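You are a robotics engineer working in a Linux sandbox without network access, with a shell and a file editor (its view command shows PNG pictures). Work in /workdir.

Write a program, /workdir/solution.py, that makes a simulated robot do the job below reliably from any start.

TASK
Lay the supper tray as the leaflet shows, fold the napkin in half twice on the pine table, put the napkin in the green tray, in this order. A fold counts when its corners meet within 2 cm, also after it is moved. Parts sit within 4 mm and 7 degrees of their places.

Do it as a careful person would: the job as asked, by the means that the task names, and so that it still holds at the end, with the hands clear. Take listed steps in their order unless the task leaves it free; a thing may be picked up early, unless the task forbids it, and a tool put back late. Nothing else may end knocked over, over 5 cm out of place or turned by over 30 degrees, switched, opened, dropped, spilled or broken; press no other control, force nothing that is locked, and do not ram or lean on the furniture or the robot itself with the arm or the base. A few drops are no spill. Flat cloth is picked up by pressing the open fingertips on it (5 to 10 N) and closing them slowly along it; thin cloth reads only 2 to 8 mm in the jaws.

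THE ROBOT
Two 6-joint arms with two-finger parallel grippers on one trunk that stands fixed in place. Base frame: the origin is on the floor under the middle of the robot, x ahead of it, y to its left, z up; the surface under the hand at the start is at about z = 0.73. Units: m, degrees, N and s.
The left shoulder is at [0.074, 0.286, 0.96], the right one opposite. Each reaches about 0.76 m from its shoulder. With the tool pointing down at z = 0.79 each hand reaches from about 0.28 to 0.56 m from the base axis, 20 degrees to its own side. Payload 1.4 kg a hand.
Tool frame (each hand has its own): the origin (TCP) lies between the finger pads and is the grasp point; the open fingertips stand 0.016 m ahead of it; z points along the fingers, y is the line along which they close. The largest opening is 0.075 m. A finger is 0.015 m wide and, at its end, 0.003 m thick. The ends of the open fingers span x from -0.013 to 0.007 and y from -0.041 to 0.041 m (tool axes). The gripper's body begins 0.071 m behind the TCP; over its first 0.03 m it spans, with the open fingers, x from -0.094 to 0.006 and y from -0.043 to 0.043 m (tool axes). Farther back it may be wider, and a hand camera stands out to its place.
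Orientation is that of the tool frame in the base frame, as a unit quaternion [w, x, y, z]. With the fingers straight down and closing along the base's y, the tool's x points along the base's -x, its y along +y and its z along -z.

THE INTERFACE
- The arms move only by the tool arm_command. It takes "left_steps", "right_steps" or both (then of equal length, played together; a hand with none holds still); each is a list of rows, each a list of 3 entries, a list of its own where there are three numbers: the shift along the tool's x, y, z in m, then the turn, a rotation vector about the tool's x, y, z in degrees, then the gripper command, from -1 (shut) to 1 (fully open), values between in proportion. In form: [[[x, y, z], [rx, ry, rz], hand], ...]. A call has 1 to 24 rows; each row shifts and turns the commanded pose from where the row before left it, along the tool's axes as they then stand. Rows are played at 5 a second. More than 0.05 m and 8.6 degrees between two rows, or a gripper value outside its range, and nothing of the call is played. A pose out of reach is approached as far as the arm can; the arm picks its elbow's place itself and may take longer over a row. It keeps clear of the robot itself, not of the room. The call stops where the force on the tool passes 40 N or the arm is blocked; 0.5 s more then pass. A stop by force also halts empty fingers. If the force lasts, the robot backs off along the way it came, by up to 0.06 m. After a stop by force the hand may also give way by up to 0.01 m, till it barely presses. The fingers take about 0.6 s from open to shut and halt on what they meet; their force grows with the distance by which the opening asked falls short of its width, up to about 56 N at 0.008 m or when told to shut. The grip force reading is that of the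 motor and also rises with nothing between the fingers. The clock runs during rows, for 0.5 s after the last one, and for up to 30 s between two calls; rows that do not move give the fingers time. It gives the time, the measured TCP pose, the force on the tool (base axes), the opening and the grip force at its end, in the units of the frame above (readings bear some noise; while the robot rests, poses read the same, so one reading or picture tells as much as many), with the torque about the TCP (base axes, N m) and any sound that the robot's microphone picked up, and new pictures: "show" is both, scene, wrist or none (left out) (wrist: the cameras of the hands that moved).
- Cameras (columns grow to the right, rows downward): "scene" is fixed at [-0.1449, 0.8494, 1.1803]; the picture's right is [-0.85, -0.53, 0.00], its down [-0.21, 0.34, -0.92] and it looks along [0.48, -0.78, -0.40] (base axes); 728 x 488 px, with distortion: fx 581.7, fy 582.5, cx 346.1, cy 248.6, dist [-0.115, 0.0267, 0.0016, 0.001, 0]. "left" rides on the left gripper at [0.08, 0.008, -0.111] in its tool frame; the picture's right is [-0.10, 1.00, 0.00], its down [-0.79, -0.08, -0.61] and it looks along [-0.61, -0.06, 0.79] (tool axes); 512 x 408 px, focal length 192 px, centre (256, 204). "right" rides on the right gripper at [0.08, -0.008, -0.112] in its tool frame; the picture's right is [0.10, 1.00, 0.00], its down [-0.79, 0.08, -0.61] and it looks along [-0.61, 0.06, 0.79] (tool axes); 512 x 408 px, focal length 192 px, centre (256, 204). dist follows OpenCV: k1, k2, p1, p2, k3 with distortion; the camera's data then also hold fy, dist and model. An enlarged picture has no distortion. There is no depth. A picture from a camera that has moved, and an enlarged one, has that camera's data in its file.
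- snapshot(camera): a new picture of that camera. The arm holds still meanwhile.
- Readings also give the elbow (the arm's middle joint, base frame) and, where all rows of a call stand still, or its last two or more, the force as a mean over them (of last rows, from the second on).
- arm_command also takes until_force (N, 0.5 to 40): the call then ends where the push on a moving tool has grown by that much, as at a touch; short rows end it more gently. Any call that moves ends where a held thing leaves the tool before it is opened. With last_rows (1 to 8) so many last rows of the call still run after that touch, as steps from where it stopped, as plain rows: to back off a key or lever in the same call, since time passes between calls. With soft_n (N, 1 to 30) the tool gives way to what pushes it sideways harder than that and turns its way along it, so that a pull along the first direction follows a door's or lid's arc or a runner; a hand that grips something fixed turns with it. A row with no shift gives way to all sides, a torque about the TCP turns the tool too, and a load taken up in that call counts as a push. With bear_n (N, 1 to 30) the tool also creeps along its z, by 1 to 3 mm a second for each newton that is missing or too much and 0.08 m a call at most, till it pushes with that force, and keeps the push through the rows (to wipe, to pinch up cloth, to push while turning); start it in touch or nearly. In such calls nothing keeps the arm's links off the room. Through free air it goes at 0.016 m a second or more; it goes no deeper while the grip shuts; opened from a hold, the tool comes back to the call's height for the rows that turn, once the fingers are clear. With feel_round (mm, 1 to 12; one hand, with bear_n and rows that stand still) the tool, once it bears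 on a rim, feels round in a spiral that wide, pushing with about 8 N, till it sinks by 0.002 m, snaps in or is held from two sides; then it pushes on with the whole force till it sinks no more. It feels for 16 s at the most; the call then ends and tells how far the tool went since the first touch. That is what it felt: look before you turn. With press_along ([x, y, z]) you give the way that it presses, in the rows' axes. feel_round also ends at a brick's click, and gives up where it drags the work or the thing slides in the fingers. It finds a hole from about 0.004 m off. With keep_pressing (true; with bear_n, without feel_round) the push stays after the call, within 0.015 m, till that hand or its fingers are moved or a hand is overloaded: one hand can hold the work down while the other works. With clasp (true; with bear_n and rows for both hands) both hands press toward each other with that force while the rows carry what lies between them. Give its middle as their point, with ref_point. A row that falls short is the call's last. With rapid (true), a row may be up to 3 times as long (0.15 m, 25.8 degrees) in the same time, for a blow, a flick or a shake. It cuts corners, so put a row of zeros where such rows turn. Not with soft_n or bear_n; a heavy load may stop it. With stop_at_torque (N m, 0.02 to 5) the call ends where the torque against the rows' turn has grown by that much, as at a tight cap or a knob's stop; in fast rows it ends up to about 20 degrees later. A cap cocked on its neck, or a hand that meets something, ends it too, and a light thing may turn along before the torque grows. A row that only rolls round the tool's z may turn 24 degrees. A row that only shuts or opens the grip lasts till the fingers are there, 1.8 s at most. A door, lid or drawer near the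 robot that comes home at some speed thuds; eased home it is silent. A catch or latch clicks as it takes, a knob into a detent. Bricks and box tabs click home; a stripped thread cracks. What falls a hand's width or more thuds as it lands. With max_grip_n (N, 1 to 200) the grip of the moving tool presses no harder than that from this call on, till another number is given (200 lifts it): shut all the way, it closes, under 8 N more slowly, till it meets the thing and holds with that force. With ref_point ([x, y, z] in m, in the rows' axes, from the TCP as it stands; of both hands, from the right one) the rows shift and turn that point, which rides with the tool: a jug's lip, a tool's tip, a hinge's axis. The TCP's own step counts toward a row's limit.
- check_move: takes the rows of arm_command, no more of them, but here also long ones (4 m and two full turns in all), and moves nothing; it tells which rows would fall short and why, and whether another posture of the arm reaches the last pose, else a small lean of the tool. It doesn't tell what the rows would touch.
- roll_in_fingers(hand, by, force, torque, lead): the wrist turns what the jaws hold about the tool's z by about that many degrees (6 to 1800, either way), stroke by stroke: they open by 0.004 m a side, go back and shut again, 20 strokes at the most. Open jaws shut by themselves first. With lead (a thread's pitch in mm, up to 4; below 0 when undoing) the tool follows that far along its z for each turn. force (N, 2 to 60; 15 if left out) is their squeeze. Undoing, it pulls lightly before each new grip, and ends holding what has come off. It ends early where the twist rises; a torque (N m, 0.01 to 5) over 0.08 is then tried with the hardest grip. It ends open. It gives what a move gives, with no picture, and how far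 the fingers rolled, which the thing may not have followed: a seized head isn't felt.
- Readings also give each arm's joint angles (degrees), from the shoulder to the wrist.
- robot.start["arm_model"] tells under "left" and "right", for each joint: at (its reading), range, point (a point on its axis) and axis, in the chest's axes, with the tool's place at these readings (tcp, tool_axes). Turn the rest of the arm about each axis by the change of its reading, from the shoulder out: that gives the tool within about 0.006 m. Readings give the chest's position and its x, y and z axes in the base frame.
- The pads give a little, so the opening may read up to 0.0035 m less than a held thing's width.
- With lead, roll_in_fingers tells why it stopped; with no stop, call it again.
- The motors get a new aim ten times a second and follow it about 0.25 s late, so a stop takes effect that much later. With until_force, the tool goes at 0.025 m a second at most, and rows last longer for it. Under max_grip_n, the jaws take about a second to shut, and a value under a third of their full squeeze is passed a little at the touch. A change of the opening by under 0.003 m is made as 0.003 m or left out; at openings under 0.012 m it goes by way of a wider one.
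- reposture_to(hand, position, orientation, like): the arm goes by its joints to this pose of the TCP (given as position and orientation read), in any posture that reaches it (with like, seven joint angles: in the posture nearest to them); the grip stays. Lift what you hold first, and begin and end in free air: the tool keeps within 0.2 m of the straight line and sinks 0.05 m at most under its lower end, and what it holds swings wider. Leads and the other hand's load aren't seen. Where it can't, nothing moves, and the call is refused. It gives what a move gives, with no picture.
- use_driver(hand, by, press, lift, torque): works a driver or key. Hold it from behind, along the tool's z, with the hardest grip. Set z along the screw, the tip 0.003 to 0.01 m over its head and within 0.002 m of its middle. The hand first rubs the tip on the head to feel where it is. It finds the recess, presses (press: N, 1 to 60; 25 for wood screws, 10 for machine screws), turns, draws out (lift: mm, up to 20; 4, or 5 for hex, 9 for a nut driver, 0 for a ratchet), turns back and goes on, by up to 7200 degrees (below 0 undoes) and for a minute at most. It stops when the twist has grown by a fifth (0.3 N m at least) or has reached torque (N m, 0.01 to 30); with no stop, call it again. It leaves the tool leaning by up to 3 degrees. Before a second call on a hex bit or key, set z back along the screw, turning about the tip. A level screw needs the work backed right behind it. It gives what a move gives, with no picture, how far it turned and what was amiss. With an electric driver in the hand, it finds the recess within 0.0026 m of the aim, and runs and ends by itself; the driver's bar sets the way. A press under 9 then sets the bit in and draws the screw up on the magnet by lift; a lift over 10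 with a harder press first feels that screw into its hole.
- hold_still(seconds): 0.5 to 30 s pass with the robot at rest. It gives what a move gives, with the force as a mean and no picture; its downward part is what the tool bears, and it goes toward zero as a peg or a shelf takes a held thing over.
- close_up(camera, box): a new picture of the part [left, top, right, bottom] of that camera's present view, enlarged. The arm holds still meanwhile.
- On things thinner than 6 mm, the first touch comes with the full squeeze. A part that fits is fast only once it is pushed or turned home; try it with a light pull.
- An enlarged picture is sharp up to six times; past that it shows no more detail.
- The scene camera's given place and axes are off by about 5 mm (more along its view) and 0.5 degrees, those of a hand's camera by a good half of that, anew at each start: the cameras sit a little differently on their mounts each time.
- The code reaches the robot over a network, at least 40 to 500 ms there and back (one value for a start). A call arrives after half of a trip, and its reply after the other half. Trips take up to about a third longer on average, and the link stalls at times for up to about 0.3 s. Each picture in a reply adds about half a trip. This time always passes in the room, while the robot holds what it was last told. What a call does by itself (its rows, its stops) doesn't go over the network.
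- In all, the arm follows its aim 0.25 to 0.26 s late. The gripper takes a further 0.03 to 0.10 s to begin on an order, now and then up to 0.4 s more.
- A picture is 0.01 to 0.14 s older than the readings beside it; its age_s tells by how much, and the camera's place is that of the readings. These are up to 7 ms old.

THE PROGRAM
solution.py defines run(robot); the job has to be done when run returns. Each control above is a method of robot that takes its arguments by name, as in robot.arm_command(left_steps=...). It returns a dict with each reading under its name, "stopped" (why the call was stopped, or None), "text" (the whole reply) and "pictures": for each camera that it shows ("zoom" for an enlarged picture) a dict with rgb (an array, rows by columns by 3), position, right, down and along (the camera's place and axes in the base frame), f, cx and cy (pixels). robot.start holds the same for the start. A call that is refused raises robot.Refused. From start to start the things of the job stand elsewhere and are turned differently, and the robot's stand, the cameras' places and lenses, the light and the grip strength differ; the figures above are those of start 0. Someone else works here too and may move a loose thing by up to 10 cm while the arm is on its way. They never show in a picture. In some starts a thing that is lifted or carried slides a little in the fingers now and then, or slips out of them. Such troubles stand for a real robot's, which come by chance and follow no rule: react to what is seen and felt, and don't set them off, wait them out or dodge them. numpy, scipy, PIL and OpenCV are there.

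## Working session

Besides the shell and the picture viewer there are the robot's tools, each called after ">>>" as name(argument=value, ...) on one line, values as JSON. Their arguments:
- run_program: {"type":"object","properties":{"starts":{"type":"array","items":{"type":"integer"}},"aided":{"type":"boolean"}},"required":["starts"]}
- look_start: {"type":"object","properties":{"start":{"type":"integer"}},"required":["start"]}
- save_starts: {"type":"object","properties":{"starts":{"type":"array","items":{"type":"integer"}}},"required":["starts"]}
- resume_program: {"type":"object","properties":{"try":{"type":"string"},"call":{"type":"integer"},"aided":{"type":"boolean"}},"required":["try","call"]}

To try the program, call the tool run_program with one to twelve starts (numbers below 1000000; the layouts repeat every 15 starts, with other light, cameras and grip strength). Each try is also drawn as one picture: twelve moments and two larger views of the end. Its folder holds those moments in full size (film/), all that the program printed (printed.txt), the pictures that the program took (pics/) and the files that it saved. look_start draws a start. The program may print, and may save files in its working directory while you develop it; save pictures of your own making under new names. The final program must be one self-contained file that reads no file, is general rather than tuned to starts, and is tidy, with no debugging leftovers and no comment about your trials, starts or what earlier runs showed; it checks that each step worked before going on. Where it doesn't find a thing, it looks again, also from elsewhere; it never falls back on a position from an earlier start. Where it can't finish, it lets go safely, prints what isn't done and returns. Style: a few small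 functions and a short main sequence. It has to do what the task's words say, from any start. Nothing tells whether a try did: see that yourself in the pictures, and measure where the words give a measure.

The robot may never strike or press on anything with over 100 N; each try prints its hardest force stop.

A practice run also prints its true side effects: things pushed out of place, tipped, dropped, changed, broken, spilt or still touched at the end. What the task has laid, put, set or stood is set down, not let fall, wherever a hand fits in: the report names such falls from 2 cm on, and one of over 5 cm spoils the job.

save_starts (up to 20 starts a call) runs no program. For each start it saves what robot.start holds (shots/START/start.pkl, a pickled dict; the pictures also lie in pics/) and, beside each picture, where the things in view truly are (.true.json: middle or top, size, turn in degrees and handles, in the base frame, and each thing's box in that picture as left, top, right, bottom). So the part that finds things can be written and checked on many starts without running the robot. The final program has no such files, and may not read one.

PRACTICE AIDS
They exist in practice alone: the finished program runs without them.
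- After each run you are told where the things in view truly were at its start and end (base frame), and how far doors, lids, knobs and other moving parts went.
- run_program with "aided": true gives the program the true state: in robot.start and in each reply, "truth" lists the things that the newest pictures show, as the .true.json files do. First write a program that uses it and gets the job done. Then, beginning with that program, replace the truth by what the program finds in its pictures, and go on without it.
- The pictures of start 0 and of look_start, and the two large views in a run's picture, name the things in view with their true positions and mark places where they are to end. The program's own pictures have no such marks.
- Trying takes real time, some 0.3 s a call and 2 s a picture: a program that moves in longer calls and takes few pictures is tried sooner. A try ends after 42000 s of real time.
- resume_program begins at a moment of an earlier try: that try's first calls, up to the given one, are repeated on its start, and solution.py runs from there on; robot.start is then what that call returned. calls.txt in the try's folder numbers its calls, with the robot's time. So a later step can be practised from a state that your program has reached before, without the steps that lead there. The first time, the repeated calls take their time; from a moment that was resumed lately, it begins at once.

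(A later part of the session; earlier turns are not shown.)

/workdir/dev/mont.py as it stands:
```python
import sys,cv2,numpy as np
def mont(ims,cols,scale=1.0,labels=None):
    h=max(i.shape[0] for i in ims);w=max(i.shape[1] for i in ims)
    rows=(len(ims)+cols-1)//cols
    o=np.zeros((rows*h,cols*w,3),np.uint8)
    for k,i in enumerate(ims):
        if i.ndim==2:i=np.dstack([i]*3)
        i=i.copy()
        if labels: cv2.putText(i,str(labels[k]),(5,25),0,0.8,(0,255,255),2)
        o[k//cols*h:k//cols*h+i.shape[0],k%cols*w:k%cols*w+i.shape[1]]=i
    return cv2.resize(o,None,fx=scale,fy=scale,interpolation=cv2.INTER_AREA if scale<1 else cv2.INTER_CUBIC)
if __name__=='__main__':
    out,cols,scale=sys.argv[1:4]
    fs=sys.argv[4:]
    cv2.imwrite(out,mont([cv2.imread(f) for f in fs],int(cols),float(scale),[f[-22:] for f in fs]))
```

>>> run_program(starts=[419,420,421,422,423,424,425,426,427,428,429,430])

```text
start 419: the program ran to its end; ended at 490 s after 291 calls; force stops 0; side effects: none; picture: runs/104_start419/film.png
truly, at the start (base frame, m): rice bowl middle [0.632, -0.486, 0.757], turned 58.0 degrees; relish dish middle [0.623, -0.267, 0.743], turned 57.0 degrees; tea cup middle [0.487, -0.494, 0.759], turned -146.0 degrees; long chopstick middle [0.266, -0.039, 0.747], turned 115.0 degrees; long chopstick middle [0.301, -0.023, 0.747], turned 115.0 degrees; napkin middle [0.518, -0.054, 0.731], its own corners [[0.684, -0.222, 0.731], [0.684, 0.1, 0.731], [0.365, 0.099, 0.753], [0.362, -0.216, 0.731]], 100% lying open; pine table top [0.598, -0.11, 0.73], turned 90.0 degrees; basket top [0.373, 0.207, 0.735], turned -82.0 degrees; chopstick stand middle [0.284, -0.031, 0.736], turned -65.0 degrees; green tray middle [0.373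, 0.207, 0.745], turned -82.0 degrees; supper tray middle [0.333, -0.385, 0.742], turned -90.0 degrees
truly, at the end (base frame, m): rice bowl middle [0.356, -0.307, 0.762], turned 59.0 degrees; relish dish middle [0.362, -0.402, 0.748], turned -17.0 degrees; tea cup middle [0.364, -0.478, 0.764], turned -131.0 degrees; long chopstick middle [0.273, -0.387, 0.753], turned 90.0 degrees; long chopstick middle [0.284, -0.386, 0.753], turned 90.0 degrees; napkin middle [0.368, 0.21, 0.739], its own corners [[0.461, 0.146, 0.737], [0.46, 0.151, 0.737], [0.455, 0.158, 0.739], [0.453, 0.151, 0.736]], 27% lying open; pine table top [0.598, -0.11, 0.73], turned 90.0 degrees; basket top [0.373, 0.207, 0.735], turned -82.0 degrees; chopstick stand middle [0.284, -0.031, 0.736], turned -65.0 degrees; supper tray middle [0.333, -0.385, 0.742], turned -90.0 degrees; green tray middle [0.373, 0.207, 0.745], turned -82.0 degrees

start 420: the program ran to its end; ended at 404 s after 280 calls; force stops 0; side effects: none; picture: runs/104_start420/film.png
truly, at the start (base frame, m): rice bowl middle [0.555, -0.229, 0.757], turned 175.0 degrees; relish dish middle [0.62, -0.396, 0.743], turned 120.0 degrees; tea cup middle [0.498, -0.352, 0.759], turned 41.0 degrees; long chopstick middle [0.271, 0.068, 0.747], turned 75.0 degrees; long chopstick middle [0.308, 0.058, 0.747], turned 75.0 degrees; napkin middle [0.53, 0.02, 0.73], its own corners [[0.693, -0.151, 0.731], [0.698, 0.172, 0.731], [0.376, 0.184, 0.731], [0.37, -0.138, 0.731]], 100% lying open; pine table top [0.598, -0.01, 0.73], turned 90.0 degrees; basket top [0.486, 0.309, 0.735], turned -77.0 degrees; supper tray middle [0.333, -0.285, 0.742], turned -90.0 degrees; chopstick stand middle [0.29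, 0.063, 0.736], turned -105.0 degrees; green tray middle [0.486, 0.309, 0.745], turned -77.0 degrees
truly, at the end (base frame, m): rice bowl middle [0.356, -0.207, 0.762], turned 175.0 degrees; relish dish middle [0.364, -0.302, 0.748], turned -165.0 degrees; tea cup middle [0.365, -0.379, 0.764], turned 41.0 degrees; long chopstick middle [0.282, -0.285, 0.753], turned 90.0 degrees; long chopstick middle [0.27, -0.286, 0.753], turned 90.0 degrees; napkin middle [0.478, 0.315, 0.739], its own corners [[0.571, 0.257, 0.737], [0.574, 0.262, 0.737], [0.572, 0.268, 0.738], [0.568, 0.262, 0.736]], 27% lying open; pine table top [0.598, -0.01, 0.73], turned 90.0 degrees; basket top [0.486, 0.309, 0.735], turned -77.0 degrees; chopstick stand middle [0.29, 0.063, 0.736], turned -105.0 degrees; supper tray middle [0.333, -0.285, 0.742], turned -90.0 degrees; green tray middle [0.486, 0.309, 0.745], turned -77.0 degrees

start 421: the program ran to its end; ended at 388 s after 293 calls; force stops 0; side effects: none; picture: runs/104_start421/film.png
truly, at the start (base frame, m): rice bowl middle [0.477, -0.196, 0.757], turned 130.0 degrees; relish dish middle [0.606, -0.365, 0.743], turned -120.0 degrees; tea cup middle [0.466, -0.363, 0.759], turned 29.0 degrees; long chopstick middle [0.221, 0.05, 0.747], turned 74.0 degrees; long chopstick middle [0.257, 0.04, 0.747], turned 74.0 degrees; napkin middle [0.42, 0.042, 0.734], its own corners [[0.575, -0.134, 0.731], [0.593, 0.187, 0.731], [0.283, 0.211, 0.759], [0.253, -0.107, 0.731]], 100% lying open; pine table top [0.548, -0.01, 0.73], turned 90.0 degrees; basket top [0.294, 0.297, 0.735], turned -102.0 degrees; chopstick stand middle [0.239, 0.045, 0.736], turned -106.0 degrees; supper tray middle [0.283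, -0.285, 0.742], turned -90.0 degrees; green tray middle [0.294, 0.297, 0.745], turned -102.0 degrees
truly, at the end (base frame, m): rice bowl middle [0.306, -0.207, 0.762], turned 130.0 degrees; relish dish middle [0.313, -0.303, 0.748], turned -165.0 degrees; tea cup middle [0.313, -0.379, 0.764], turned 29.0 degrees; long chopstick middle [0.223, -0.285, 0.753], turned 90.0 degrees; long chopstick middle [0.233, -0.285, 0.753], turned 90.0 degrees; napkin middle [0.295, 0.313, 0.738], its own corners [[0.362, 0.222, 0.736], [0.359, 0.223, 0.737], [0.36, 0.233, 0.739], [0.36, 0.233, 0.736]], 26% lying open; pine table top [0.548, -0.01, 0.73], turned 90.0 degrees; basket top [0.294, 0.297, 0.735], turned -102.0 degrees; chopstick stand middle [0.239, 0.045, 0.736], turned -106.0 degrees; green tray middle [0.294, 0.297, 0.745], turned -102.0 degrees; supper tray middle [0.283, -0.285, 0.742], turned -90.0 degrees

start 422: the program ran to its end; ended at 427 s after 308 calls; force stops 0; side effects: none; picture: runs/104_start422/film.png
truly, at the start (base frame, m): rice bowl middle [0.527, -0.211, 0.757], turned 98.0 degrees; relish dish middle [0.48, -0.416, 0.743], turned 88.0 degrees; tea cup middle [0.563, -0.382, 0.759], turned 96.0 degrees; long chopstick middle [0.27, -0.046, 0.747], turned 100.0 degrees; long chopstick middle [0.308, -0.04, 0.747], turned 100.0 degrees; napkin middle [0.457, 0.002, 0.736], its own corners [[0.628, -0.159, 0.731], [0.611, 0.164, 0.732], [0.297, 0.149, 0.75], [0.314, -0.163, 0.755]], 98% lying open; pine table top [0.598, -0.06, 0.73], turned 90.0 degrees; basket top [0.368, 0.228, 0.735], turned -87.0 degrees; chopstick stand middle [0.289, -0.043, 0.736], turned -80.0 degrees; supper tray middle [0.333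, -0.335, 0.742], turned -90.0 degrees; green tray middle [0.368, 0.228, 0.745], turned -87.0 degrees
truly, at the end (base frame, m): rice bowl middle [0.356, -0.257, 0.762], turned 99.0 degrees; relish dish middle [0.362, -0.351, 0.748], turned 89.0 degrees; tea cup middle [0.363, -0.43, 0.764], turned 96.0 degrees; long chopstick middle [0.271, -0.336, 0.753], turned 90.0 degrees; long chopstick middle [0.283, -0.336, 0.753], turned 90.0 degrees; napkin middle [0.372, 0.233, 0.739], its own corners [[0.465, 0.162, 0.736], [0.457, 0.163, 0.737], [0.436, 0.166, 0.741], [0.459, 0.172, 0.736]], 27% lying open; pine table top [0.598, -0.06, 0.73], turned 90.0 degrees; basket top [0.368, 0.228, 0.735], turned -87.0 degrees; supper tray middle [0.333, -0.335, 0.742], turned -90.0 degrees; chopstick stand middle [0.289, -0.043, 0.736], turned -80.0 degrees; green tray middle [0.368, 0.228, 0.745], turned -87.0 degrees
Trying the first fold again: its middle line was missed

start 423: the program ran to its end; ended at 398 s after 299 calls; force stops 0; side effects: none; picture: runs/104_start423/film.png
truly, at the start (base frame, m): rice bowl middle [0.502, -0.192, 0.757], turned 67.0 degrees; relish dish middle [0.44, -0.312, 0.743], turned 60.0 degrees; tea cup middle [0.56, -0.415, 0.759], turned -74.0 degrees; long chopstick middle [0.233, 0.084, 0.747], turned 101.0 degrees; long chopstick middle [0.271, 0.092, 0.747], turned 101.0 degrees; napkin middle [0.417, 0.042, 0.732], its own corners [[0.544, -0.156, 0.731], [0.61, 0.159, 0.731], [0.3, 0.223, 0.751], [0.233, -0.076, 0.731]], 100% lying open; pine table top [0.548, -0.01, 0.73], turned 90.0 degrees; basket top [0.363, 0.327, 0.735], turned -91.0 degrees; chopstick stand middle [0.252, 0.088, 0.736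], turned -79.0 degrees; supper tray middle [0.283, -0.285, 0.742], turned -90.0 degrees; green tray middle [0.363, 0.327, 0.745], turned -91.0 degrees
truly, at the end (base frame, m): rice bowl middle [0.307, -0.207, 0.762], turned 69.0 degrees; relish dish middle [0.312, -0.304, 0.748], turned 60.0 degrees; tea cup middle [0.313, -0.378, 0.764], turned -73.0 degrees; long chopstick middle [0.222, -0.284, 0.753], turned 90.0 degrees; long chopstick middle [0.232, -0.284, 0.753], turned 90.0 degrees; napkin middle [0.365, 0.331, 0.739], its own corners [[0.45, 0.257, 0.737], [0.451, 0.262, 0.737], [0.45, 0.27, 0.738], [0.445, 0.265, 0.736]], 27% lying open; pine table top [0.548, -0.01, 0.73], turned 90.0 degrees; basket top [0.363, 0.327, 0.735], turned -91.0 degrees; chopstick stand middle [0.252, 0.088, 0.736], turned -79.0 degrees; supper tray middle [0.283, -0.285, 0.742], turned -90.0 degrees; green tray middle [0.363, 0.327, 0.745], turned -91.0 degrees

start 424: the program ran to its end; ended at 872 s after 434 calls; force stops 0; side effects: none; picture: runs/104_start424/film.png
truly, at the start (base frame, m): rice bowl middle [0.593, -0.245, 0.757], turned -170.0 degrees; relish dish middle [0.555, -0.375, 0.743], turned 107.0 degrees; tea cup middle [0.656, -0.368, 0.759], turned 129.0 degrees; long chopstick middle [0.318, -0.061, 0.747], turned 112.0 degrees; long chopstick middle [0.354, -0.047, 0.747], turned 112.0 degrees; napkin middle [0.572, -0.002, 0.731], its own corners [[0.726, -0.18, 0.731], [0.748, 0.142, 0.731], [0.426, 0.169, 0.735], [0.405, -0.153, 0.731]], 100% lying open; pine table top [0.648, -0.06, 0.73], turned 90.0 degrees; basket top [0.424, 0.273, 0.735], turned -80.0 degrees; chopstick stand middle [0.336, -0.054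, 0.736], turned -68.0 degrees; supper tray middle [0.383, -0.335, 0.742], turned -90.0 degrees; green tray middle [0.424, 0.273, 0.745], turned -80.0 degrees
truly, at the end (base frame, m): rice bowl middle [0.404, -0.257, 0.762], turned -168.0 degrees; relish dish middle [0.414, -0.353, 0.748], turned 108.0 degrees; tea cup middle [0.413, -0.43, 0.764], turned 115.0 degrees; long chopstick middle [0.322, -0.336, 0.753], turned 90.0 degrees; long chopstick middle [0.332, -0.335, 0.753], turned 90.0 degrees; napkin middle [0.422, 0.261, 0.739], its own corners [[0.515, 0.199, 0.736], [0.509, 0.197, 0.737], [0.51, 0.212, 0.744], [0.509, 0.21, 0.736]], 26% lying open; pine table top [0.648, -0.06, 0.73], turned 90.0 degrees; basket top [0.429, 0.249, 0.735], turned -79.0 degrees; chopstick stand middle [0.336, -0.054, 0.736], turned -68.0 degrees; supper tray middle [0.383, -0.335, 0.742], turned -90.0 degrees; green tray middle [0.429, 0.249, 0.745], turned -79.0 degrees
Trying the first fold again: its middle line was missed

start 425: the program ran to its end; ended at 421 s after 314 calls; force stops 0; side effects: none; picture: runs/104_start425/film.png
truly, at the start (base frame, m): rice bowl middle [0.551, -0.182, 0.757], turned -3.0 degrees; relish dish middle [0.693, -0.255, 0.743], turned -23.0 degrees; tea cup middle [0.689, -0.398, 0.759], turned 164.0 degrees; long chopstick middle [0.317, 0.026, 0.747], turned 75.0 degrees; long chopstick middle [0.354, 0.016, 0.747], turned 75.0 degrees; napkin middle [0.565, 0.021, 0.73], its own corners [[0.734, -0.143, 0.731], [0.727, 0.179, 0.731], [0.404, 0.177, 0.731], [0.412, -0.144, 0.731]], 100% lying open; pine table top [0.648, -0.01, 0.73], turned 90.0 degrees; basket top [0.406, 0.296, 0.735],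 turned -75.0 degrees; chopstick stand middle [0.335, 0.021, 0.736], turned -105.0 degrees; supper tray middle [0.383, -0.285, 0.742], turned -90.0 degrees; green tray middle [0.406, 0.296, 0.745], turned -75.0 degrees
truly, at the end (base frame, m): rice bowl middle [0.405, -0.206, 0.762], turned -2.0 degrees; relish dish middle [0.413, -0.304, 0.748], turned -9.0 degrees; tea cup middle [0.414, -0.38, 0.764], turned 149.0 degrees; long chopstick middle [0.332, -0.285, 0.753], turned 90.0 degrees; long chopstick middle [0.321, -0.285, 0.753], turned 90.0 degrees; napkin middle [0.401, 0.298, 0.738], its own corners [[0.502, 0.244, 0.737], [0.496, 0.246, 0.738], [0.491, 0.249, 0.739], [0.495, 0.248, 0.736]], 27% lying open; pine table top [0.648, -0.01, 0.73], turned 90.0 degrees; basket top [0.406, 0.296, 0.735], turned -75.0 degrees; chopstick stand middle [0.335, 0.021, 0.736], turned -105.0 degrees; supper tray middle [0.383, -0.285, 0.742], turned -90.0 degrees; green tray middle [0.406, 0.296, 0.745], turned -75.0 degrees

start 426: the program ran to its end; ended at 473 s after 301 calls; force stops 0; side effects: none; picture: runs/104_start426/film.png
truly, at the start (base frame, m): rice bowl middle [0.517, -0.218, 0.757], turned -164.0 degrees; relish dish middle [0.717, -0.376, 0.743], turned 162.0 degrees; tea cup middle [0.495, -0.363, 0.759], turned 15.0 degrees; long chopstick middle [0.286, -0.032, 0.747], turned 96.0 degrees; long chopstick middle [0.324, -0.028, 0.747], turned 96.0 degrees; napkin middle [0.481, -0.026, 0.74], its own corners [[0.608, -0.142, 0.731], [0.602, 0.091, 0.731], [0.378, 0.108, 0.731], [0.386, -0.133, 0.731]], 55% lying open; pine table top [0.598, -0.06, 0.73], turned 90.0 degrees; basket top [0.439, 0.25, 0.735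], turned -102.0 degrees; chopstick stand middle [0.305, -0.03, 0.736], turned -84.0 degrees; supper tray middle [0.333, -0.335, 0.742], turned -90.0 degrees; green tray middle [0.439, 0.25, 0.745], turned -102.0 degrees
truly, at the end (base frame, m): rice bowl middle [0.356, -0.257, 0.762], turned -160.0 degrees; relish dish middle [0.361, -0.353, 0.748], turned -153.0 degrees; tea cup middle [0.363, -0.428, 0.764], turned 16.0 degrees; long chopstick middle [0.271, -0.335, 0.753], turned 90.0 degrees; long chopstick middle [0.281, -0.335, 0.753], turned 90.0 degrees; napkin middle [0.438, 0.272, 0.739], its own corners [[0.501, 0.179, 0.737], [0.501, 0.183, 0.738], [0.501, 0.191, 0.739], [0.5, 0.188, 0.736]], 26% lying open; pine table top [0.598, -0.06, 0.73], turned 90.0 degrees; basket top [0.439, 0.25, 0.735], turned -102.0 degrees; chopstick stand middle [0.305, -0.03, 0.736], turned -84.0 degrees; supper tray middle [0.333, -0.335, 0.742], turned -90.0 degrees; green tray middle [0.439, 0.25, 0.745], turned -102.0 degrees

start 427: the program ran to its end; ended at 406 s after 288 calls; force stops 0; side effects: none; picture: runs/104_start427/film.png
truly, at the start (base frame, m): rice bowl middle [0.62, -0.2, 0.757], turned -170.0 degrees; relish dish middle [0.544, -0.357, 0.743], turned 109.0 degrees; tea cup middle [0.695, -0.385, 0.759], turned 22.0 degrees; long chopstick middle [0.29, 0.008, 0.747], turned 87.0 degrees; long chopstick middle [0.328, 0.005, 0.747], turned 87.0 degrees; napkin middle [0.507, 0.036, 0.731], its own corners [[0.673, -0.132, 0.731], [0.672, 0.191, 0.731], [0.351, 0.195, 0.735], [0.35, -0.124, 0.731]], 100% lying open; pine table top [0.648, -0.01, 0.73], turned 90.0 degrees; basket top [0.482, 0.301, 0.735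], turned -89.0 degrees; chopstick stand middle [0.309, 0.006, 0.736], turned -93.0 degrees; supper tray middle [0.383, -0.285, 0.742], turned -90.0 degrees; green tray middle [0.482, 0.301, 0.745], turned -89.0 degrees
truly, at the end (base frame, m): rice bowl middle [0.405, -0.208, 0.762], turned -167.0 degrees; relish dish middle [0.414, -0.303, 0.748], turned 109.0 degrees; tea cup middle [0.412, -0.379, 0.764], turned 7.0 degrees; long chopstick middle [0.322, -0.286, 0.753], turned 90.0 degrees; long chopstick middle [0.332, -0.286, 0.753], turned 90.0 degrees; napkin middle [0.584, -0.198, 0.734], its own corners [[0.673, -0.249, 0.731], [0.608, -0.229, 0.732], [0.684, -0.252, 0.732], [0.665, -0.247, 0.731]], 29% lying open; pine table top [0.648, -0.01, 0.73], turned 90.0 degrees; basket top [0.482, 0.301, 0.735], turned -89.0 degrees; supper tray middle [0.383, -0.285, 0.742], turned -90.0 degrees; chopstick stand middle [0.309, 0.006, 0.736], turned -93.0 degrees; supper tray leaflet middle [0.9, -0.092, 0.863], turned -88.0 degrees; green tray middle [0.482, 0.301, 0.745], turned -89.0 degrees
Not done: putting the napkin in the green tray (row 6 steps farther than a row can; nothing moved)

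start 428: the program ran to its end; ended at 397 s after 283 calls; force stops 0; side effects: none; picture: runs/104_start428/film.png
truly, at the start (base frame, m): rice bowl middle [0.533, -0.195, 0.757], turned -135.0 degrees; relish dish middle [0.445, -0.322, 0.743], turned 145.0 degrees; tea cup middle [0.55, -0.338, 0.759], turned -26.0 degrees; long chopstick middle [0.235, 0.055, 0.747], turned 88.0 degrees; long chopstick middle [0.273, 0.053, 0.747], turned 88.0 degrees; napkin middle [0.487, 0.024, 0.731], its own corners [[0.653, -0.145, 0.731], [0.654, 0.178, 0.731], [0.331, 0.186, 0.731], [0.33, -0.137, 0.731]], 100% lying open; pine table top [0.548, -0.01, 0.73], turned 90.0 degrees; basket top [0.354, 0.319, 0.735], turned -100.0 degrees; chopstick stand middle [0.254, 0.054, 0.736], turned -92.0 degrees; supper tray middle [0.283, -0.285, 0.742], turned -90.0 degrees; green tray middle [0.354, 0.319, 0.745], turned -100.0 degrees
truly, at the end (base frame, m): rice bowl middle [0.306, -0.206, 0.762], turned -134.0 degrees; relish dish middle [0.313, -0.302, 0.748], turned 145.0 degrees; tea cup middle [0.314, -0.381, 0.764], turned -25.0 degrees; long chopstick middle [0.221, -0.284, 0.753], turned 90.0 degrees; long chopstick middle [0.233, -0.284, 0.753], turned 90.0 degrees; napkin middle [0.355, 0.33, 0.738], its own corners [[0.425, 0.241, 0.736], [0.423, 0.243, 0.737], [0.424, 0.252, 0.739], [0.422, 0.25, 0.736]], 27% lying open; pine table top [0.548, -0.01, 0.73], turned 90.0 degrees; basket top [0.354, 0.319, 0.735], turned -100.0 degrees; chopstick stand middle [0.254, 0.054, 0.736], turned -92.0 degrees; green tray middle [0.354, 0.319, 0.745], turned -100.0 degrees; supper tray middle [0.283, -0.285, 0.742], turned -90.0 degrees

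start 429: the program ran to its end; ended at 561 s after 302 calls; force stops 0; side effects: none; picture: runs/104_start429/film.png
truly, at the start (base frame, m): rice bowl middle [0.616, -0.17, 0.757], turned 131.0 degrees; relish dish middle [0.693, -0.307, 0.743], turned 80.0 degrees; tea cup middle [0.561, -0.358, 0.759], turned -165.0 degrees; long chopstick middle [0.319, 0.01, 0.747], turned 93.0 degrees; long chopstick middle [0.357, 0.012, 0.747], turned 93.0 degrees; napkin middle [0.54, 0.046, 0.732], its own corners [[0.688, -0.137, 0.731], [0.719, 0.184, 0.731], [0.404, 0.191, 0.768], [0.368, -0.093, 0.734]], 100% lying open; pine table top [0.648, -0.01, 0.73], turned 90.0 degrees; basket top [0.452, 0.296, 0.735], turned -90.0 degrees; supper tray middle [0.383, -0.285, 0.742], turned -90.0 degrees; chopstick stand middle [0.338, 0.011, 0.736], turned -87.0 degrees; green tray middle [0.452, 0.296, 0.745], turned -90.0 degrees
truly, at the end (base frame, m): rice bowl middle [0.406, -0.207, 0.762], turned 134.0 degrees; relish dish middle [0.413, -0.302, 0.748], turned 171.0 degrees; tea cup middle [0.414, -0.38, 0.764], turned -163.0 degrees; long chopstick middle [0.323, -0.285, 0.753], turned 90.0 degrees; long chopstick middle [0.332, -0.285, 0.753], turned 90.0 degrees; napkin middle [0.446, 0.314, 0.739], its own corners [[0.528, 0.237, 0.736], [0.53, 0.241, 0.737], [0.529, 0.251, 0.739], [0.524, 0.246, 0.736]], 27% lying open; pine table top [0.648, -0.01, 0.73], turned 90.0 degrees; basket top [0.452, 0.296, 0.735], turned -90.0 degrees; chopstick stand middle [0.338, 0.011, 0.736], turned -87.0 degrees; supper tray middle [0.383, -0.285, 0.742], turned -90.0 degrees; green tray middle [0.452, 0.296, 0.745], turned -90.0 degrees

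start 430: the program ran to its end; ended at 409 s after 300 calls; force stops 0; side effects: none; picture: runs/104_start430/film.png
truly, at the start (base frame, m): rice bowl middle [0.601, -0.277, 0.757], turned 127.0 degrees; relish dish middle [0.547, -0.458, 0.743], turned 118.0 degrees; tea cup middle [0.65, -0.457, 0.759], turned 7.0 degrees; long chopstick middle [0.338, -0.084, 0.747], turned 94.0 degrees; long chopstick middle [0.376, -0.081, 0.747], turned 94.0 degrees; napkin middle [0.521, -0.045, 0.735], its own corners [[0.669, -0.227, 0.731], [0.698, 0.095, 0.731], [0.385, 0.123, 0.751], [0.356, -0.188, 0.741]], 100% lying open; pine table top [0.648, -0.11, 0.73], turned 90.0 degrees; basket top [0.413, 0.197, 0.735], turned -92.0 degrees; chopstick stand middle [0.357, -0.082, 0.736], turned -86.0 degrees; supper tray middle [0.383, -0.385, 0.742], turned -90.0 degrees; green tray middle [0.413, 0.197, 0.745], turned -92.0 degrees
truly, at the end (base frame, m): rice bowl middle [0.406, -0.308, 0.762], turned 131.0 degrees; relish dish middle [0.412, -0.401, 0.748], turned 104.0 degrees; tea cup middle [0.411, -0.478, 0.764], turned -8.0 degrees; long chopstick middle [0.323, -0.386, 0.753], turned 90.0 degrees; long chopstick middle [0.333, -0.385, 0.753], turned 90.0 degrees; napkin middle [0.41, 0.216, 0.739], its own corners [[0.488, 0.134, 0.737], [0.484, 0.136, 0.738], [0.485, 0.147, 0.739], [0.483, 0.139, 0.736]], 27% lying open; pine table top [0.648, -0.11, 0.73], turned 90.0 degrees; basket top [0.413, 0.197, 0.735], turned -92.0 degrees; chopstick stand middle [0.357, -0.082, 0.736], turned -86.0 degrees; supper tray middle [0.383, -0.385, 0.742], turned -90.0 degrees; green tray middle [0.413, 0.197, 0.745], turned -92.0 degrees
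```

```bash
cd /workdir && ls runs/104_start427 runs/104_start427/film | head -50; ls runs | tail -30; cat dev/lastp.py; tail -30 runs/104_start427/calls.txt | cut -c1-250
```

```text
runs/104_start427:
calls.txt
film
film.png
pics
printed.txt
solution.py

runs/104_start427/film:
00_0s.png
01_26s.png
02_48s.png
03_65s.png
04_88s.png
05_111s.png
06_142s.png
07_182s.png
08_226s.png
09_268s.png
10_334s.png
11_406s.png
100_start403
100_start404
100_start405
100_start406
101_start397
102_start383
103_start407
103_start408
103_start409
103_start410
103_start411
103_start412
103_start413
103_start414
103_start415
103_start416
103_start417
103_start418
104_start419
104_start420
104_start421
104_start422
104_start423
104_start424
104_start425
104_start426
104_start427
104_start428
104_start429
104_start430
"""lastp.py cols scale RUN_START:from:to[:cam] - montage of a run's own pictures, counted from the end"""
import sys,glob,cv2
from mont import mont
ims=[];lab=[]
for a in sys.argv[3:]:
    run,lo,hi,*cam=a.split(':'); fs=sorted(glob.glob('/workdir/runs/%s/pics/*.png'%run.replace('_','_start')))
    fs=[f for f in fs if not cam or cam[0] in f.split('_')[-1]]
    for f in fs[-int(lo):len(fs)-int(hi)]:
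        im=cv2.imread(f); s=min(512/im.shape[1],408/im.shape[0]); ims.append(cv2.resize(im,None,fx=s,fy=s)); lab.append(run[4:]+' '+f.split('/')[-1][:5])
cv2.imwrite('/workdir/dev/m1.jpg',mont(ims,int(sys.argv[1]),float(sys.argv[2]),lab))
258 352.2 s arm_command
259 353.9 s arm_command
260 355.0 s arm_command
261 355.9 s arm_command
262 357.8 s arm_command
263 359.4 s arm_command
264 361.8 s arm_command
265 363.0 s arm_command
266 364.9 s arm_command
267 367.8 s arm_command
268 369.4 s arm_command
269 372.9 s arm_command
270 377.0 s arm_command
271 378.2 s arm_command
272 380.2 s arm_command
273 382.1 s arm_command
274 384.4 s arm_command
275 385.7 s arm_command
276 386.9 s arm_command
277 388.8 s arm_command
278 390.0 s arm_command
279 391.9 s arm_command
280 393.9 s arm_command
281 396.2 s arm_command
282 397.5 s arm_command
283 398.7 s arm_command
284 400.6 s arm_command
285 401.8 s arm_command
286 403.7 s arm_command
287 405.8 s arm_command
```

View /workdir/runs/104_start427/film.png

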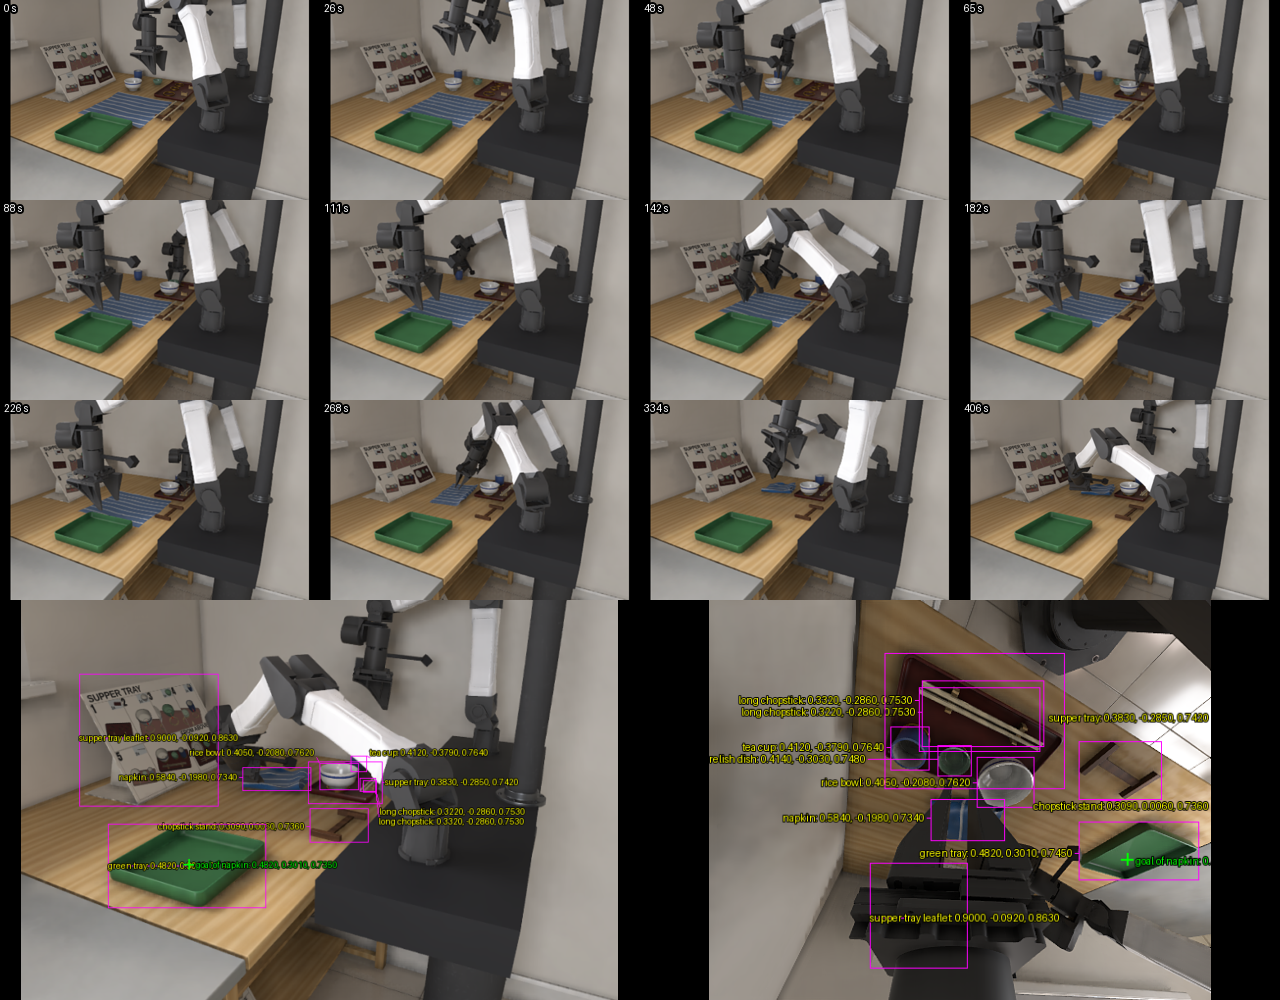

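```bash
cd /workdir/dev && ls ../runs/104_start427/pics | grep png | tail -32 | tr '\n' ' ' && python3 lastp.py 4 0.75 104_427:20:0 && cat ../src/h_touch.py
```

```text
195_zoom.png 198_right.png 199_zoom.png 207_right.png 208_zoom.png 213_right.png 224_right.png 225_zoom.png 226_zoom.png 227_zoom.png 228_zoom.png 229_zoom.png 230_left.png 230_right.png 232_left.png 232_right.png 239_left.png 239_right.png 245_left.png 245_right.png 247_right.png 266_right.png 273_right.png 276_right.png 280_right.png 288_left.png 288_right.png 289_right.png 303_right.png 310_left.png 317_left.png 325_left.png # ---------------------------------------------------------------- touching the cloth

STIFFNESS = np.array([80, 80, 80, 11, 10, 10])    # of the joints, in N m for each radian


def tip(arm):
    return apply(arm.tool(), (0, 0, TIP))


def bearing(arm, target, force, torque=0.0):
    """The command under which the fingertips, held up at this pose, press straight down with that force."""
    joints = arm.joints_for(target)[0]
    jacobian = arm.chain.forward(joints + arm.estimate.get(arm.hand)[:6])[1]
    torques = jacobian.T @ np.r_[-force * UP, torque + np.cross(TIP * target[:3, 2], -force * UP)]
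    return arm.chain.forward(joints + torques / STIFFNESS)[0]


def stroke(plans, **options):
    """Lead each arm through its rows of (pose, opening, downward force)."""
    for arm, plan in plans.items():
        for target, _, _ in plan:
            arm.check_reach(target)
    for arm, plan in plans.items():
        arm.load = max(arm.load, *(force for _, _, force in plan))
    reply = play({arm: [(bearing(arm, target, force), opening) for target, opening, force in plan]
                  for arm, plan in plans.items()}, **options)
    if reply["stopped"]:
        raise Failed(f"a stroke was stopped: {reply['stopped']}")
    for arm, plan in plans.items():
        arm.load = plan[-1][2]
    return reply


def feel_height(arm, height):
    """Take in that the fingertips rest this high above the table."""
    def residuals(mean):
        return (apply(arm.tool(mean=mean), (0, 0, TIP))[2:] - TABLE - height) / 0.0006
    arm.estimate.update(residuals, [arm.hand, arm.slack], 12)


def ease_of(arm, target, opening):
    """1 where the joints and the hand's body have room to spare at this pose, 0 or less where they have none."""
    hand = hand_points(opening)
    body = apply(target, hand[hand[:, 2] < -0.03])
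    gap = min(clearance(arm.estimate, body), box_gaps(arm.estimate, body, BOXES).min(), body[:, 2].min() - TABLE)
    return min(arm.room(target) / 22, gap / 0.01, 1)


def easiest(arm, choices, opening):
    """Of these choices of fingertip points and tool axes, the first that is reached about as easily as any."""
    merits = []
    for points, axes in choices:
        merits.append(min(ease_of(arm, tips_at(point, axes), opening) for point in points))
        if merits[-1] == 1:
            break
    TRACE("reaching", arm.hand, i := int(np.argmax(np.array(merits) >= 0.75 * max(merits))), round(merits[i], 2))  # DEV
    if max(merits) < 0.1:
        raise Failed("the napkin is out of reach")
    return next(choice for choice, merit in zip(choices, merits) if merit >= 0.75 * max(merits))


def reaching(arm, points, choices, opening):
    """Which of these tool axes suit all the points."""
    return easiest(arm, [(points, axes) for axes in choices], opening)[1]


def hover(targets, opening):
    """Bring the hands above these poses; what each sees from there."""
    roomy = all(arm.room(shifted(target, 0.07 * UP)) > 0 for arm, target in targets.items())
    reply = move({arm: [shifted(target, height * UP) for height in [0.07] * roomy + [HOVER]]
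                  for arm, target in targets.items()}, opening=opening, show="wrist")
    return {arm: look(arm, reply) for arm in targets}


def press(targets, force):
    """Set the fingertips down at these poses and let them bear on the table."""
    above = {arm: shifted(target, 0.022 * UP) for arm, target in targets.items()}
    for _ in range(3):
        move({arm: [above[arm]] for arm in targets}, step=0.02, max_grip_n=200)
        TRACE("NOTE above", *[np.round(difference(above[arm], arm.tool())[:3] * 1e3) for arm in targets])  # DEV
        if max(np.linalg.norm(difference(arm.tool(), above[arm])[:3]) for arm in targets) < 0.009:
            break
    else:
        raise Failed("a hand does not follow its commands")
    stages = list(zip((0.012, 0.005, 0, 0, 0, 0), np.array([0, 0, 0, 1, 2, 3]) * force / 3))
    stroke({arm: [(shifted(target, height * UP), arm.asked, load) for height, load in stages]
            for arm, target in targets.items()})
    TRACE("drift", "press", targets)  # DEV


def ease_off(targets, *heights):
    """Take the load off the fingertips, which press at these poses, and raise them."""
    TRACE("drift", "ease", targets)  # DEV
    stroke({arm: [(target, arm.asked, arm.load / 2)]
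            + [(shifted(target, height * UP), arm.asked, 0) for height in (0, *heights)]
            for arm, target in targets.items()})


def shut(arms, height, **options):
    """Shut the jaws on the gathered cloth, with the fingertips clear of the table so that they draw no more in."""
    if max(abs(tip(arm)[2] - TABLE - height) for arm in arms) > 0.0015:
        steer({arm: shifted(arm.tool(), (TABLE + height - tip(arm)[2]) * UP) for arm in arms})
    reply = grip(arms, 0.0, 3, **options)
    TRACE("HELD", [round(a.opening * 1e3, 1) for a in arms], [float(round((tip(a)[2] - TABLE) * 1e3, 1)) for a in arms])  # DEV
    return reply


def check_held(arms):
    if min(arm.opening for arm in arms) < 0.0004:
        raise Failed("the napkin is not in the fingers")
```

View /workdir/dev/m1.jpg

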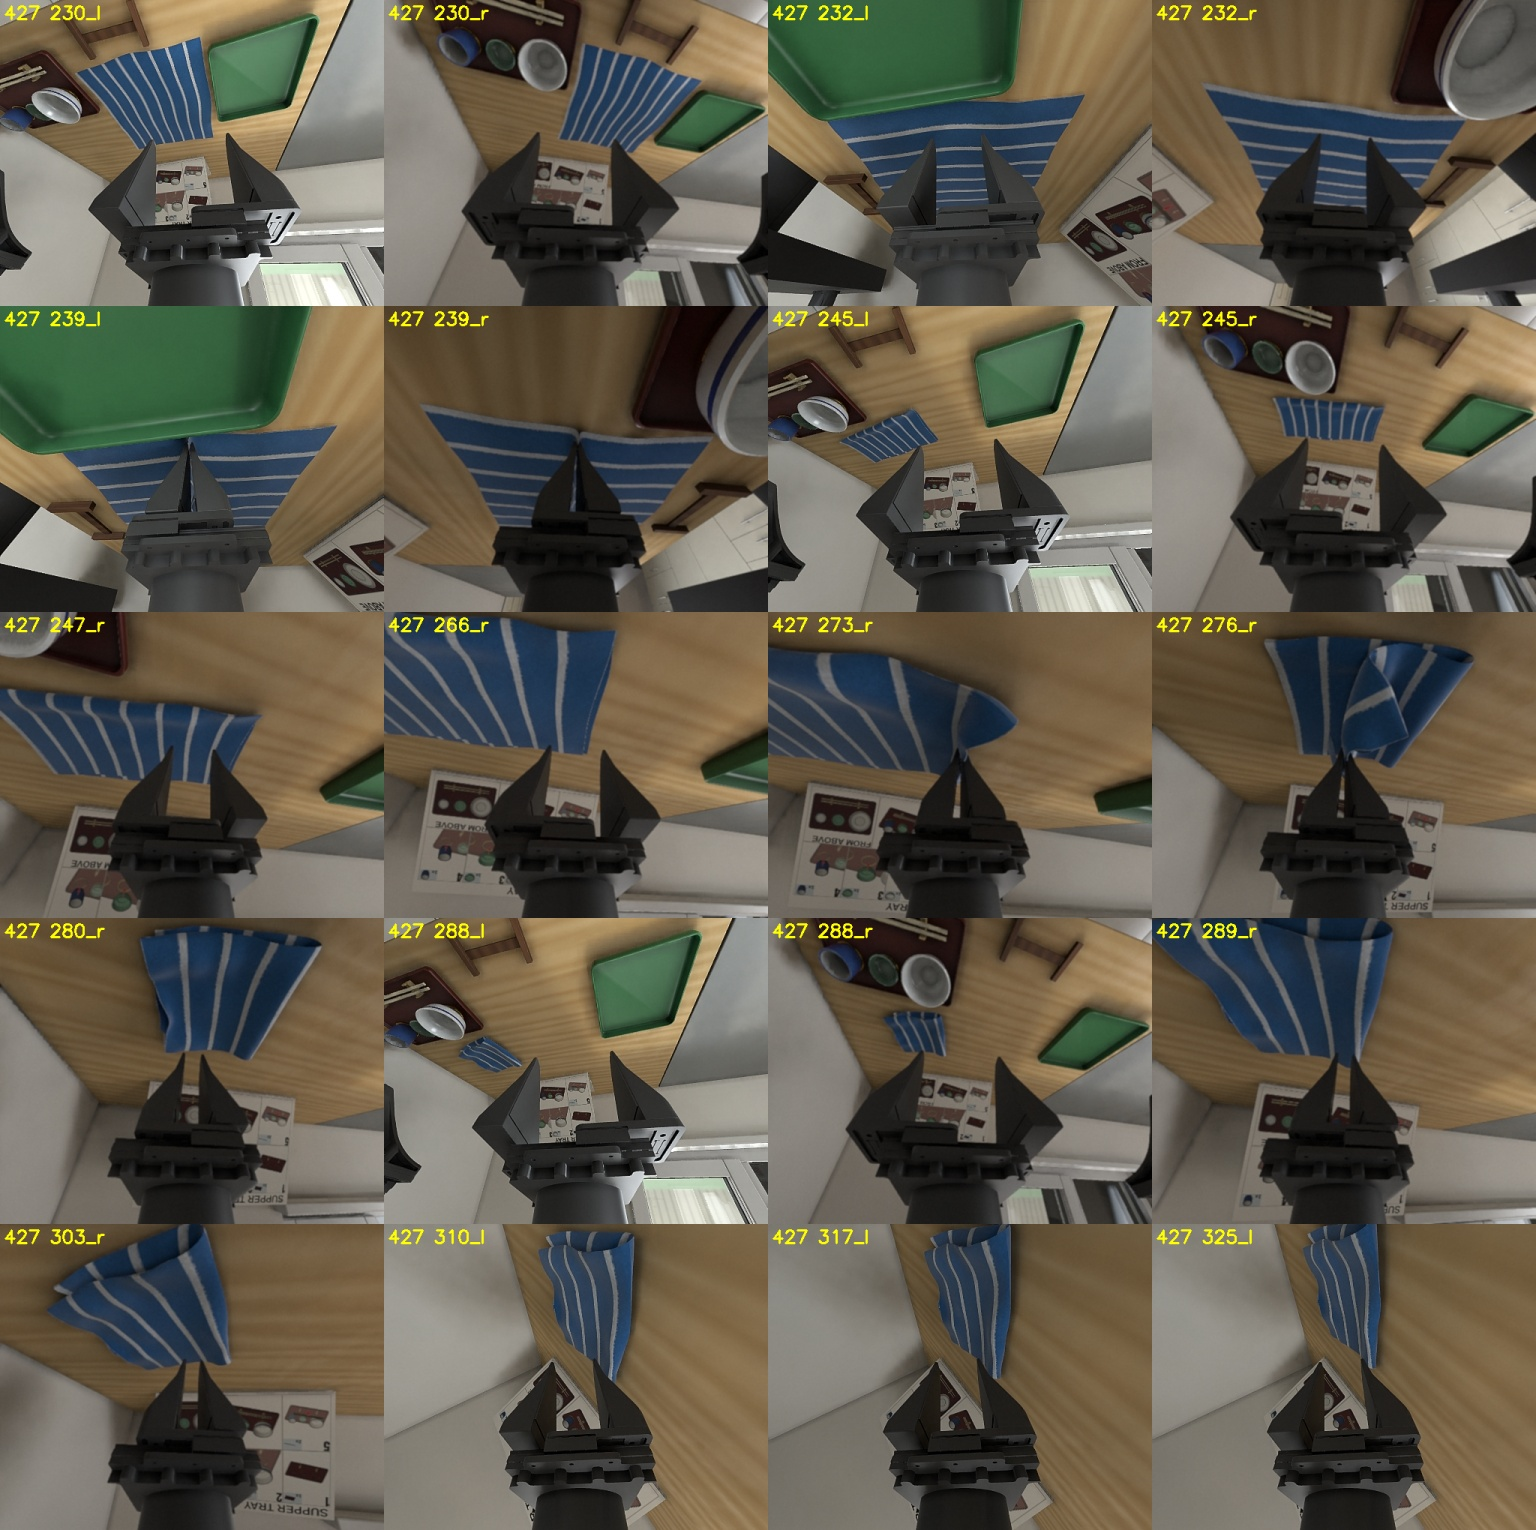

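```bash
cd /workdir/dev && python3 lastp.py 4 0.75 104_422:20:0 && cat ../src/d_moving.py
```

```text
# ---------------------------------------------------------------- moving

PLAY = np.radians(0.45)    # how far a joint at rest may lag behind its command


def row(begin, end, opening):
    step = np.linalg.inv(begin) @ end
    return [step[:3, 3].tolist(), np.degrees(turn_of(step[:3, :3])).tolist(),
            float(np.clip(2 * opening / WIDE - 1, -1, 1))]


def allowed(arm, path, opening):
    """Whether the arm can pass through these poses, with a little to spare toward the robot's body."""
    if min(map(arm.room, path)) < 1:
        return False
    readings = [arm.aim] + [arm.reading_for(shifted(target, (-0.005, 0, 0))) for target in path]
    steps = [row(a, b, opening) for a, b in zip(readings, readings[1:])]
    return "fall short" not in arm.robot.check_move(**{arm.hand + "_steps": steps})["text"]


def play(rows, show="none", **options):
    """Send each arm's rows of (reading, opening); the reply to the last call."""
    count = max(map(len, rows.values()))
    for first in range(0, count, 24):
        steps = {}
        for arm, own in rows.items():
            for reading, arm.asked in own[first:first + 24]:
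                reading = arm.drawn_in(reading)
                steps.setdefault(arm.hand + "_steps", []).append(row(arm.aim, reading, arm.asked))
                arm.aim = reading
        reply = arm.robot.arm_command(**steps, show=show if first + 24 >= count else "none", **options)
        reply["stopped"] = reply["stopped"] or next((key for key in reply if "out of reach" in key), None)
        for arm in rows:
            arm.read(reply)
            jacobian = arm.chain.forward(arm.joints)[1]
            lag = np.clip(np.linalg.pinv(jacobian) @ difference(arm.reading, arm.aim), -PLAY, PLAY)
            if reply["stopped"]:
                arm.aim, arm.load = arm.reading, 0.0
            elif not arm.load:
                arm.aim = advanced(arm.reading, jacobian @ lag)
        if reply["stopped"]:
            break
    return reply


def move(paths, step=0.03, opening=None, **options):
    """Lead each arm through its poses, the arms in step with each other; the opening is for the last leg."""
    rows, stations = {arm: [(arm.aim, None)] for arm in paths}, list(zip(*paths.values()))
    for targets in stations:
        for arm, target in zip(paths, targets):
            arm.check_reach(target)
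        legs = {arm: (rows[arm][-1][0], difference(rows[arm][-1][0], arm.reading_for(target)))
                for arm, target in zip(paths, targets)}
        count = 1 + int(max(max(np.linalg.norm(way[:3]) / step, np.linalg.norm(way[3:]) / 0.14)
                            for _, way in legs.values()))
        for arm, (begin, way) in legs.items():
            jaws = opening if opening is not None and targets is stations[-1] else arm.asked
            rows[arm] += [(advanced(begin, way * (i + 1) / count), jaws) for i in range(count)]
    settling = 3 if "show" in options else 0    # a picture is older than its readings
    reply = play({arm: own[1:] + settling * own[-1:] for arm, own in rows.items()}, **options)
    if reply["stopped"] and "until_force" not in options:
        raise Failed(f"a move was stopped: {reply['stopped']}")
    return reply


def grip(arms, opening, count=1, **options):
    return play({arm: [(arm.aim, value) for value in np.linspace(arm.asked, opening, count + 1)[1:]]
                 for arm in arms}, **options)


def holding(arm):
    return arm.asked < 0.001 < arm.opening


def steer(targets):
    """A short move, reckoned from where the hands have got to, which makes up for the joints' friction."""
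    errors = {arm: difference(arm.tool(), target) for arm, target in targets.items()}
    count = 1 + int(max(np.linalg.norm(error * [1, 1, 1, 0.1, 0.1, 0.1]) for error in errors.values()) / 0.007)
    reply = play({arm: [(advanced(arm.aim, error * (i + 1) / count), arm.asked) for i in range(count)]
                  for arm, error in errors.items()})
    TRACE("steer", *[np.round(difference(t, a.tool())[:3] * 1e3, 1) for a, t in targets.items()])  # DEV
    if reply["stopped"]:
        raise Failed(f"a move was stopped: {reply['stopped']}")


def glance(arm, around=None):
    """A new picture from this hand: all of its view, or enlarged to just hold the points."""
    if around is None:
        return View(arm, arm.robot.snapshot(camera=arm.hand)["pictures"][arm.hand])
    lens = arm.robot.start["pictures"][arm.hand]
    size = np.array(lens["rgb"].shape[1::-1])
    local = apply(np.linalg.inv(arm.tool() @ arm.camera_in_tool()), around)
    pixels = lens["f"] * local[:, :2] / np.maximum(local[:, 2:], 1e-3) + [lens["cx"], lens["cy"]]
    low = np.clip(pixels.min(axis=0), 0, size - 64)
    box = np.r_[low, np.clip(pixels.max(axis=0), low + 64, size)]
    return View(arm, arm.robot.close_up(camera=arm.hand, box=[int(v) for v in box])["pictures"]["zoom"])
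```

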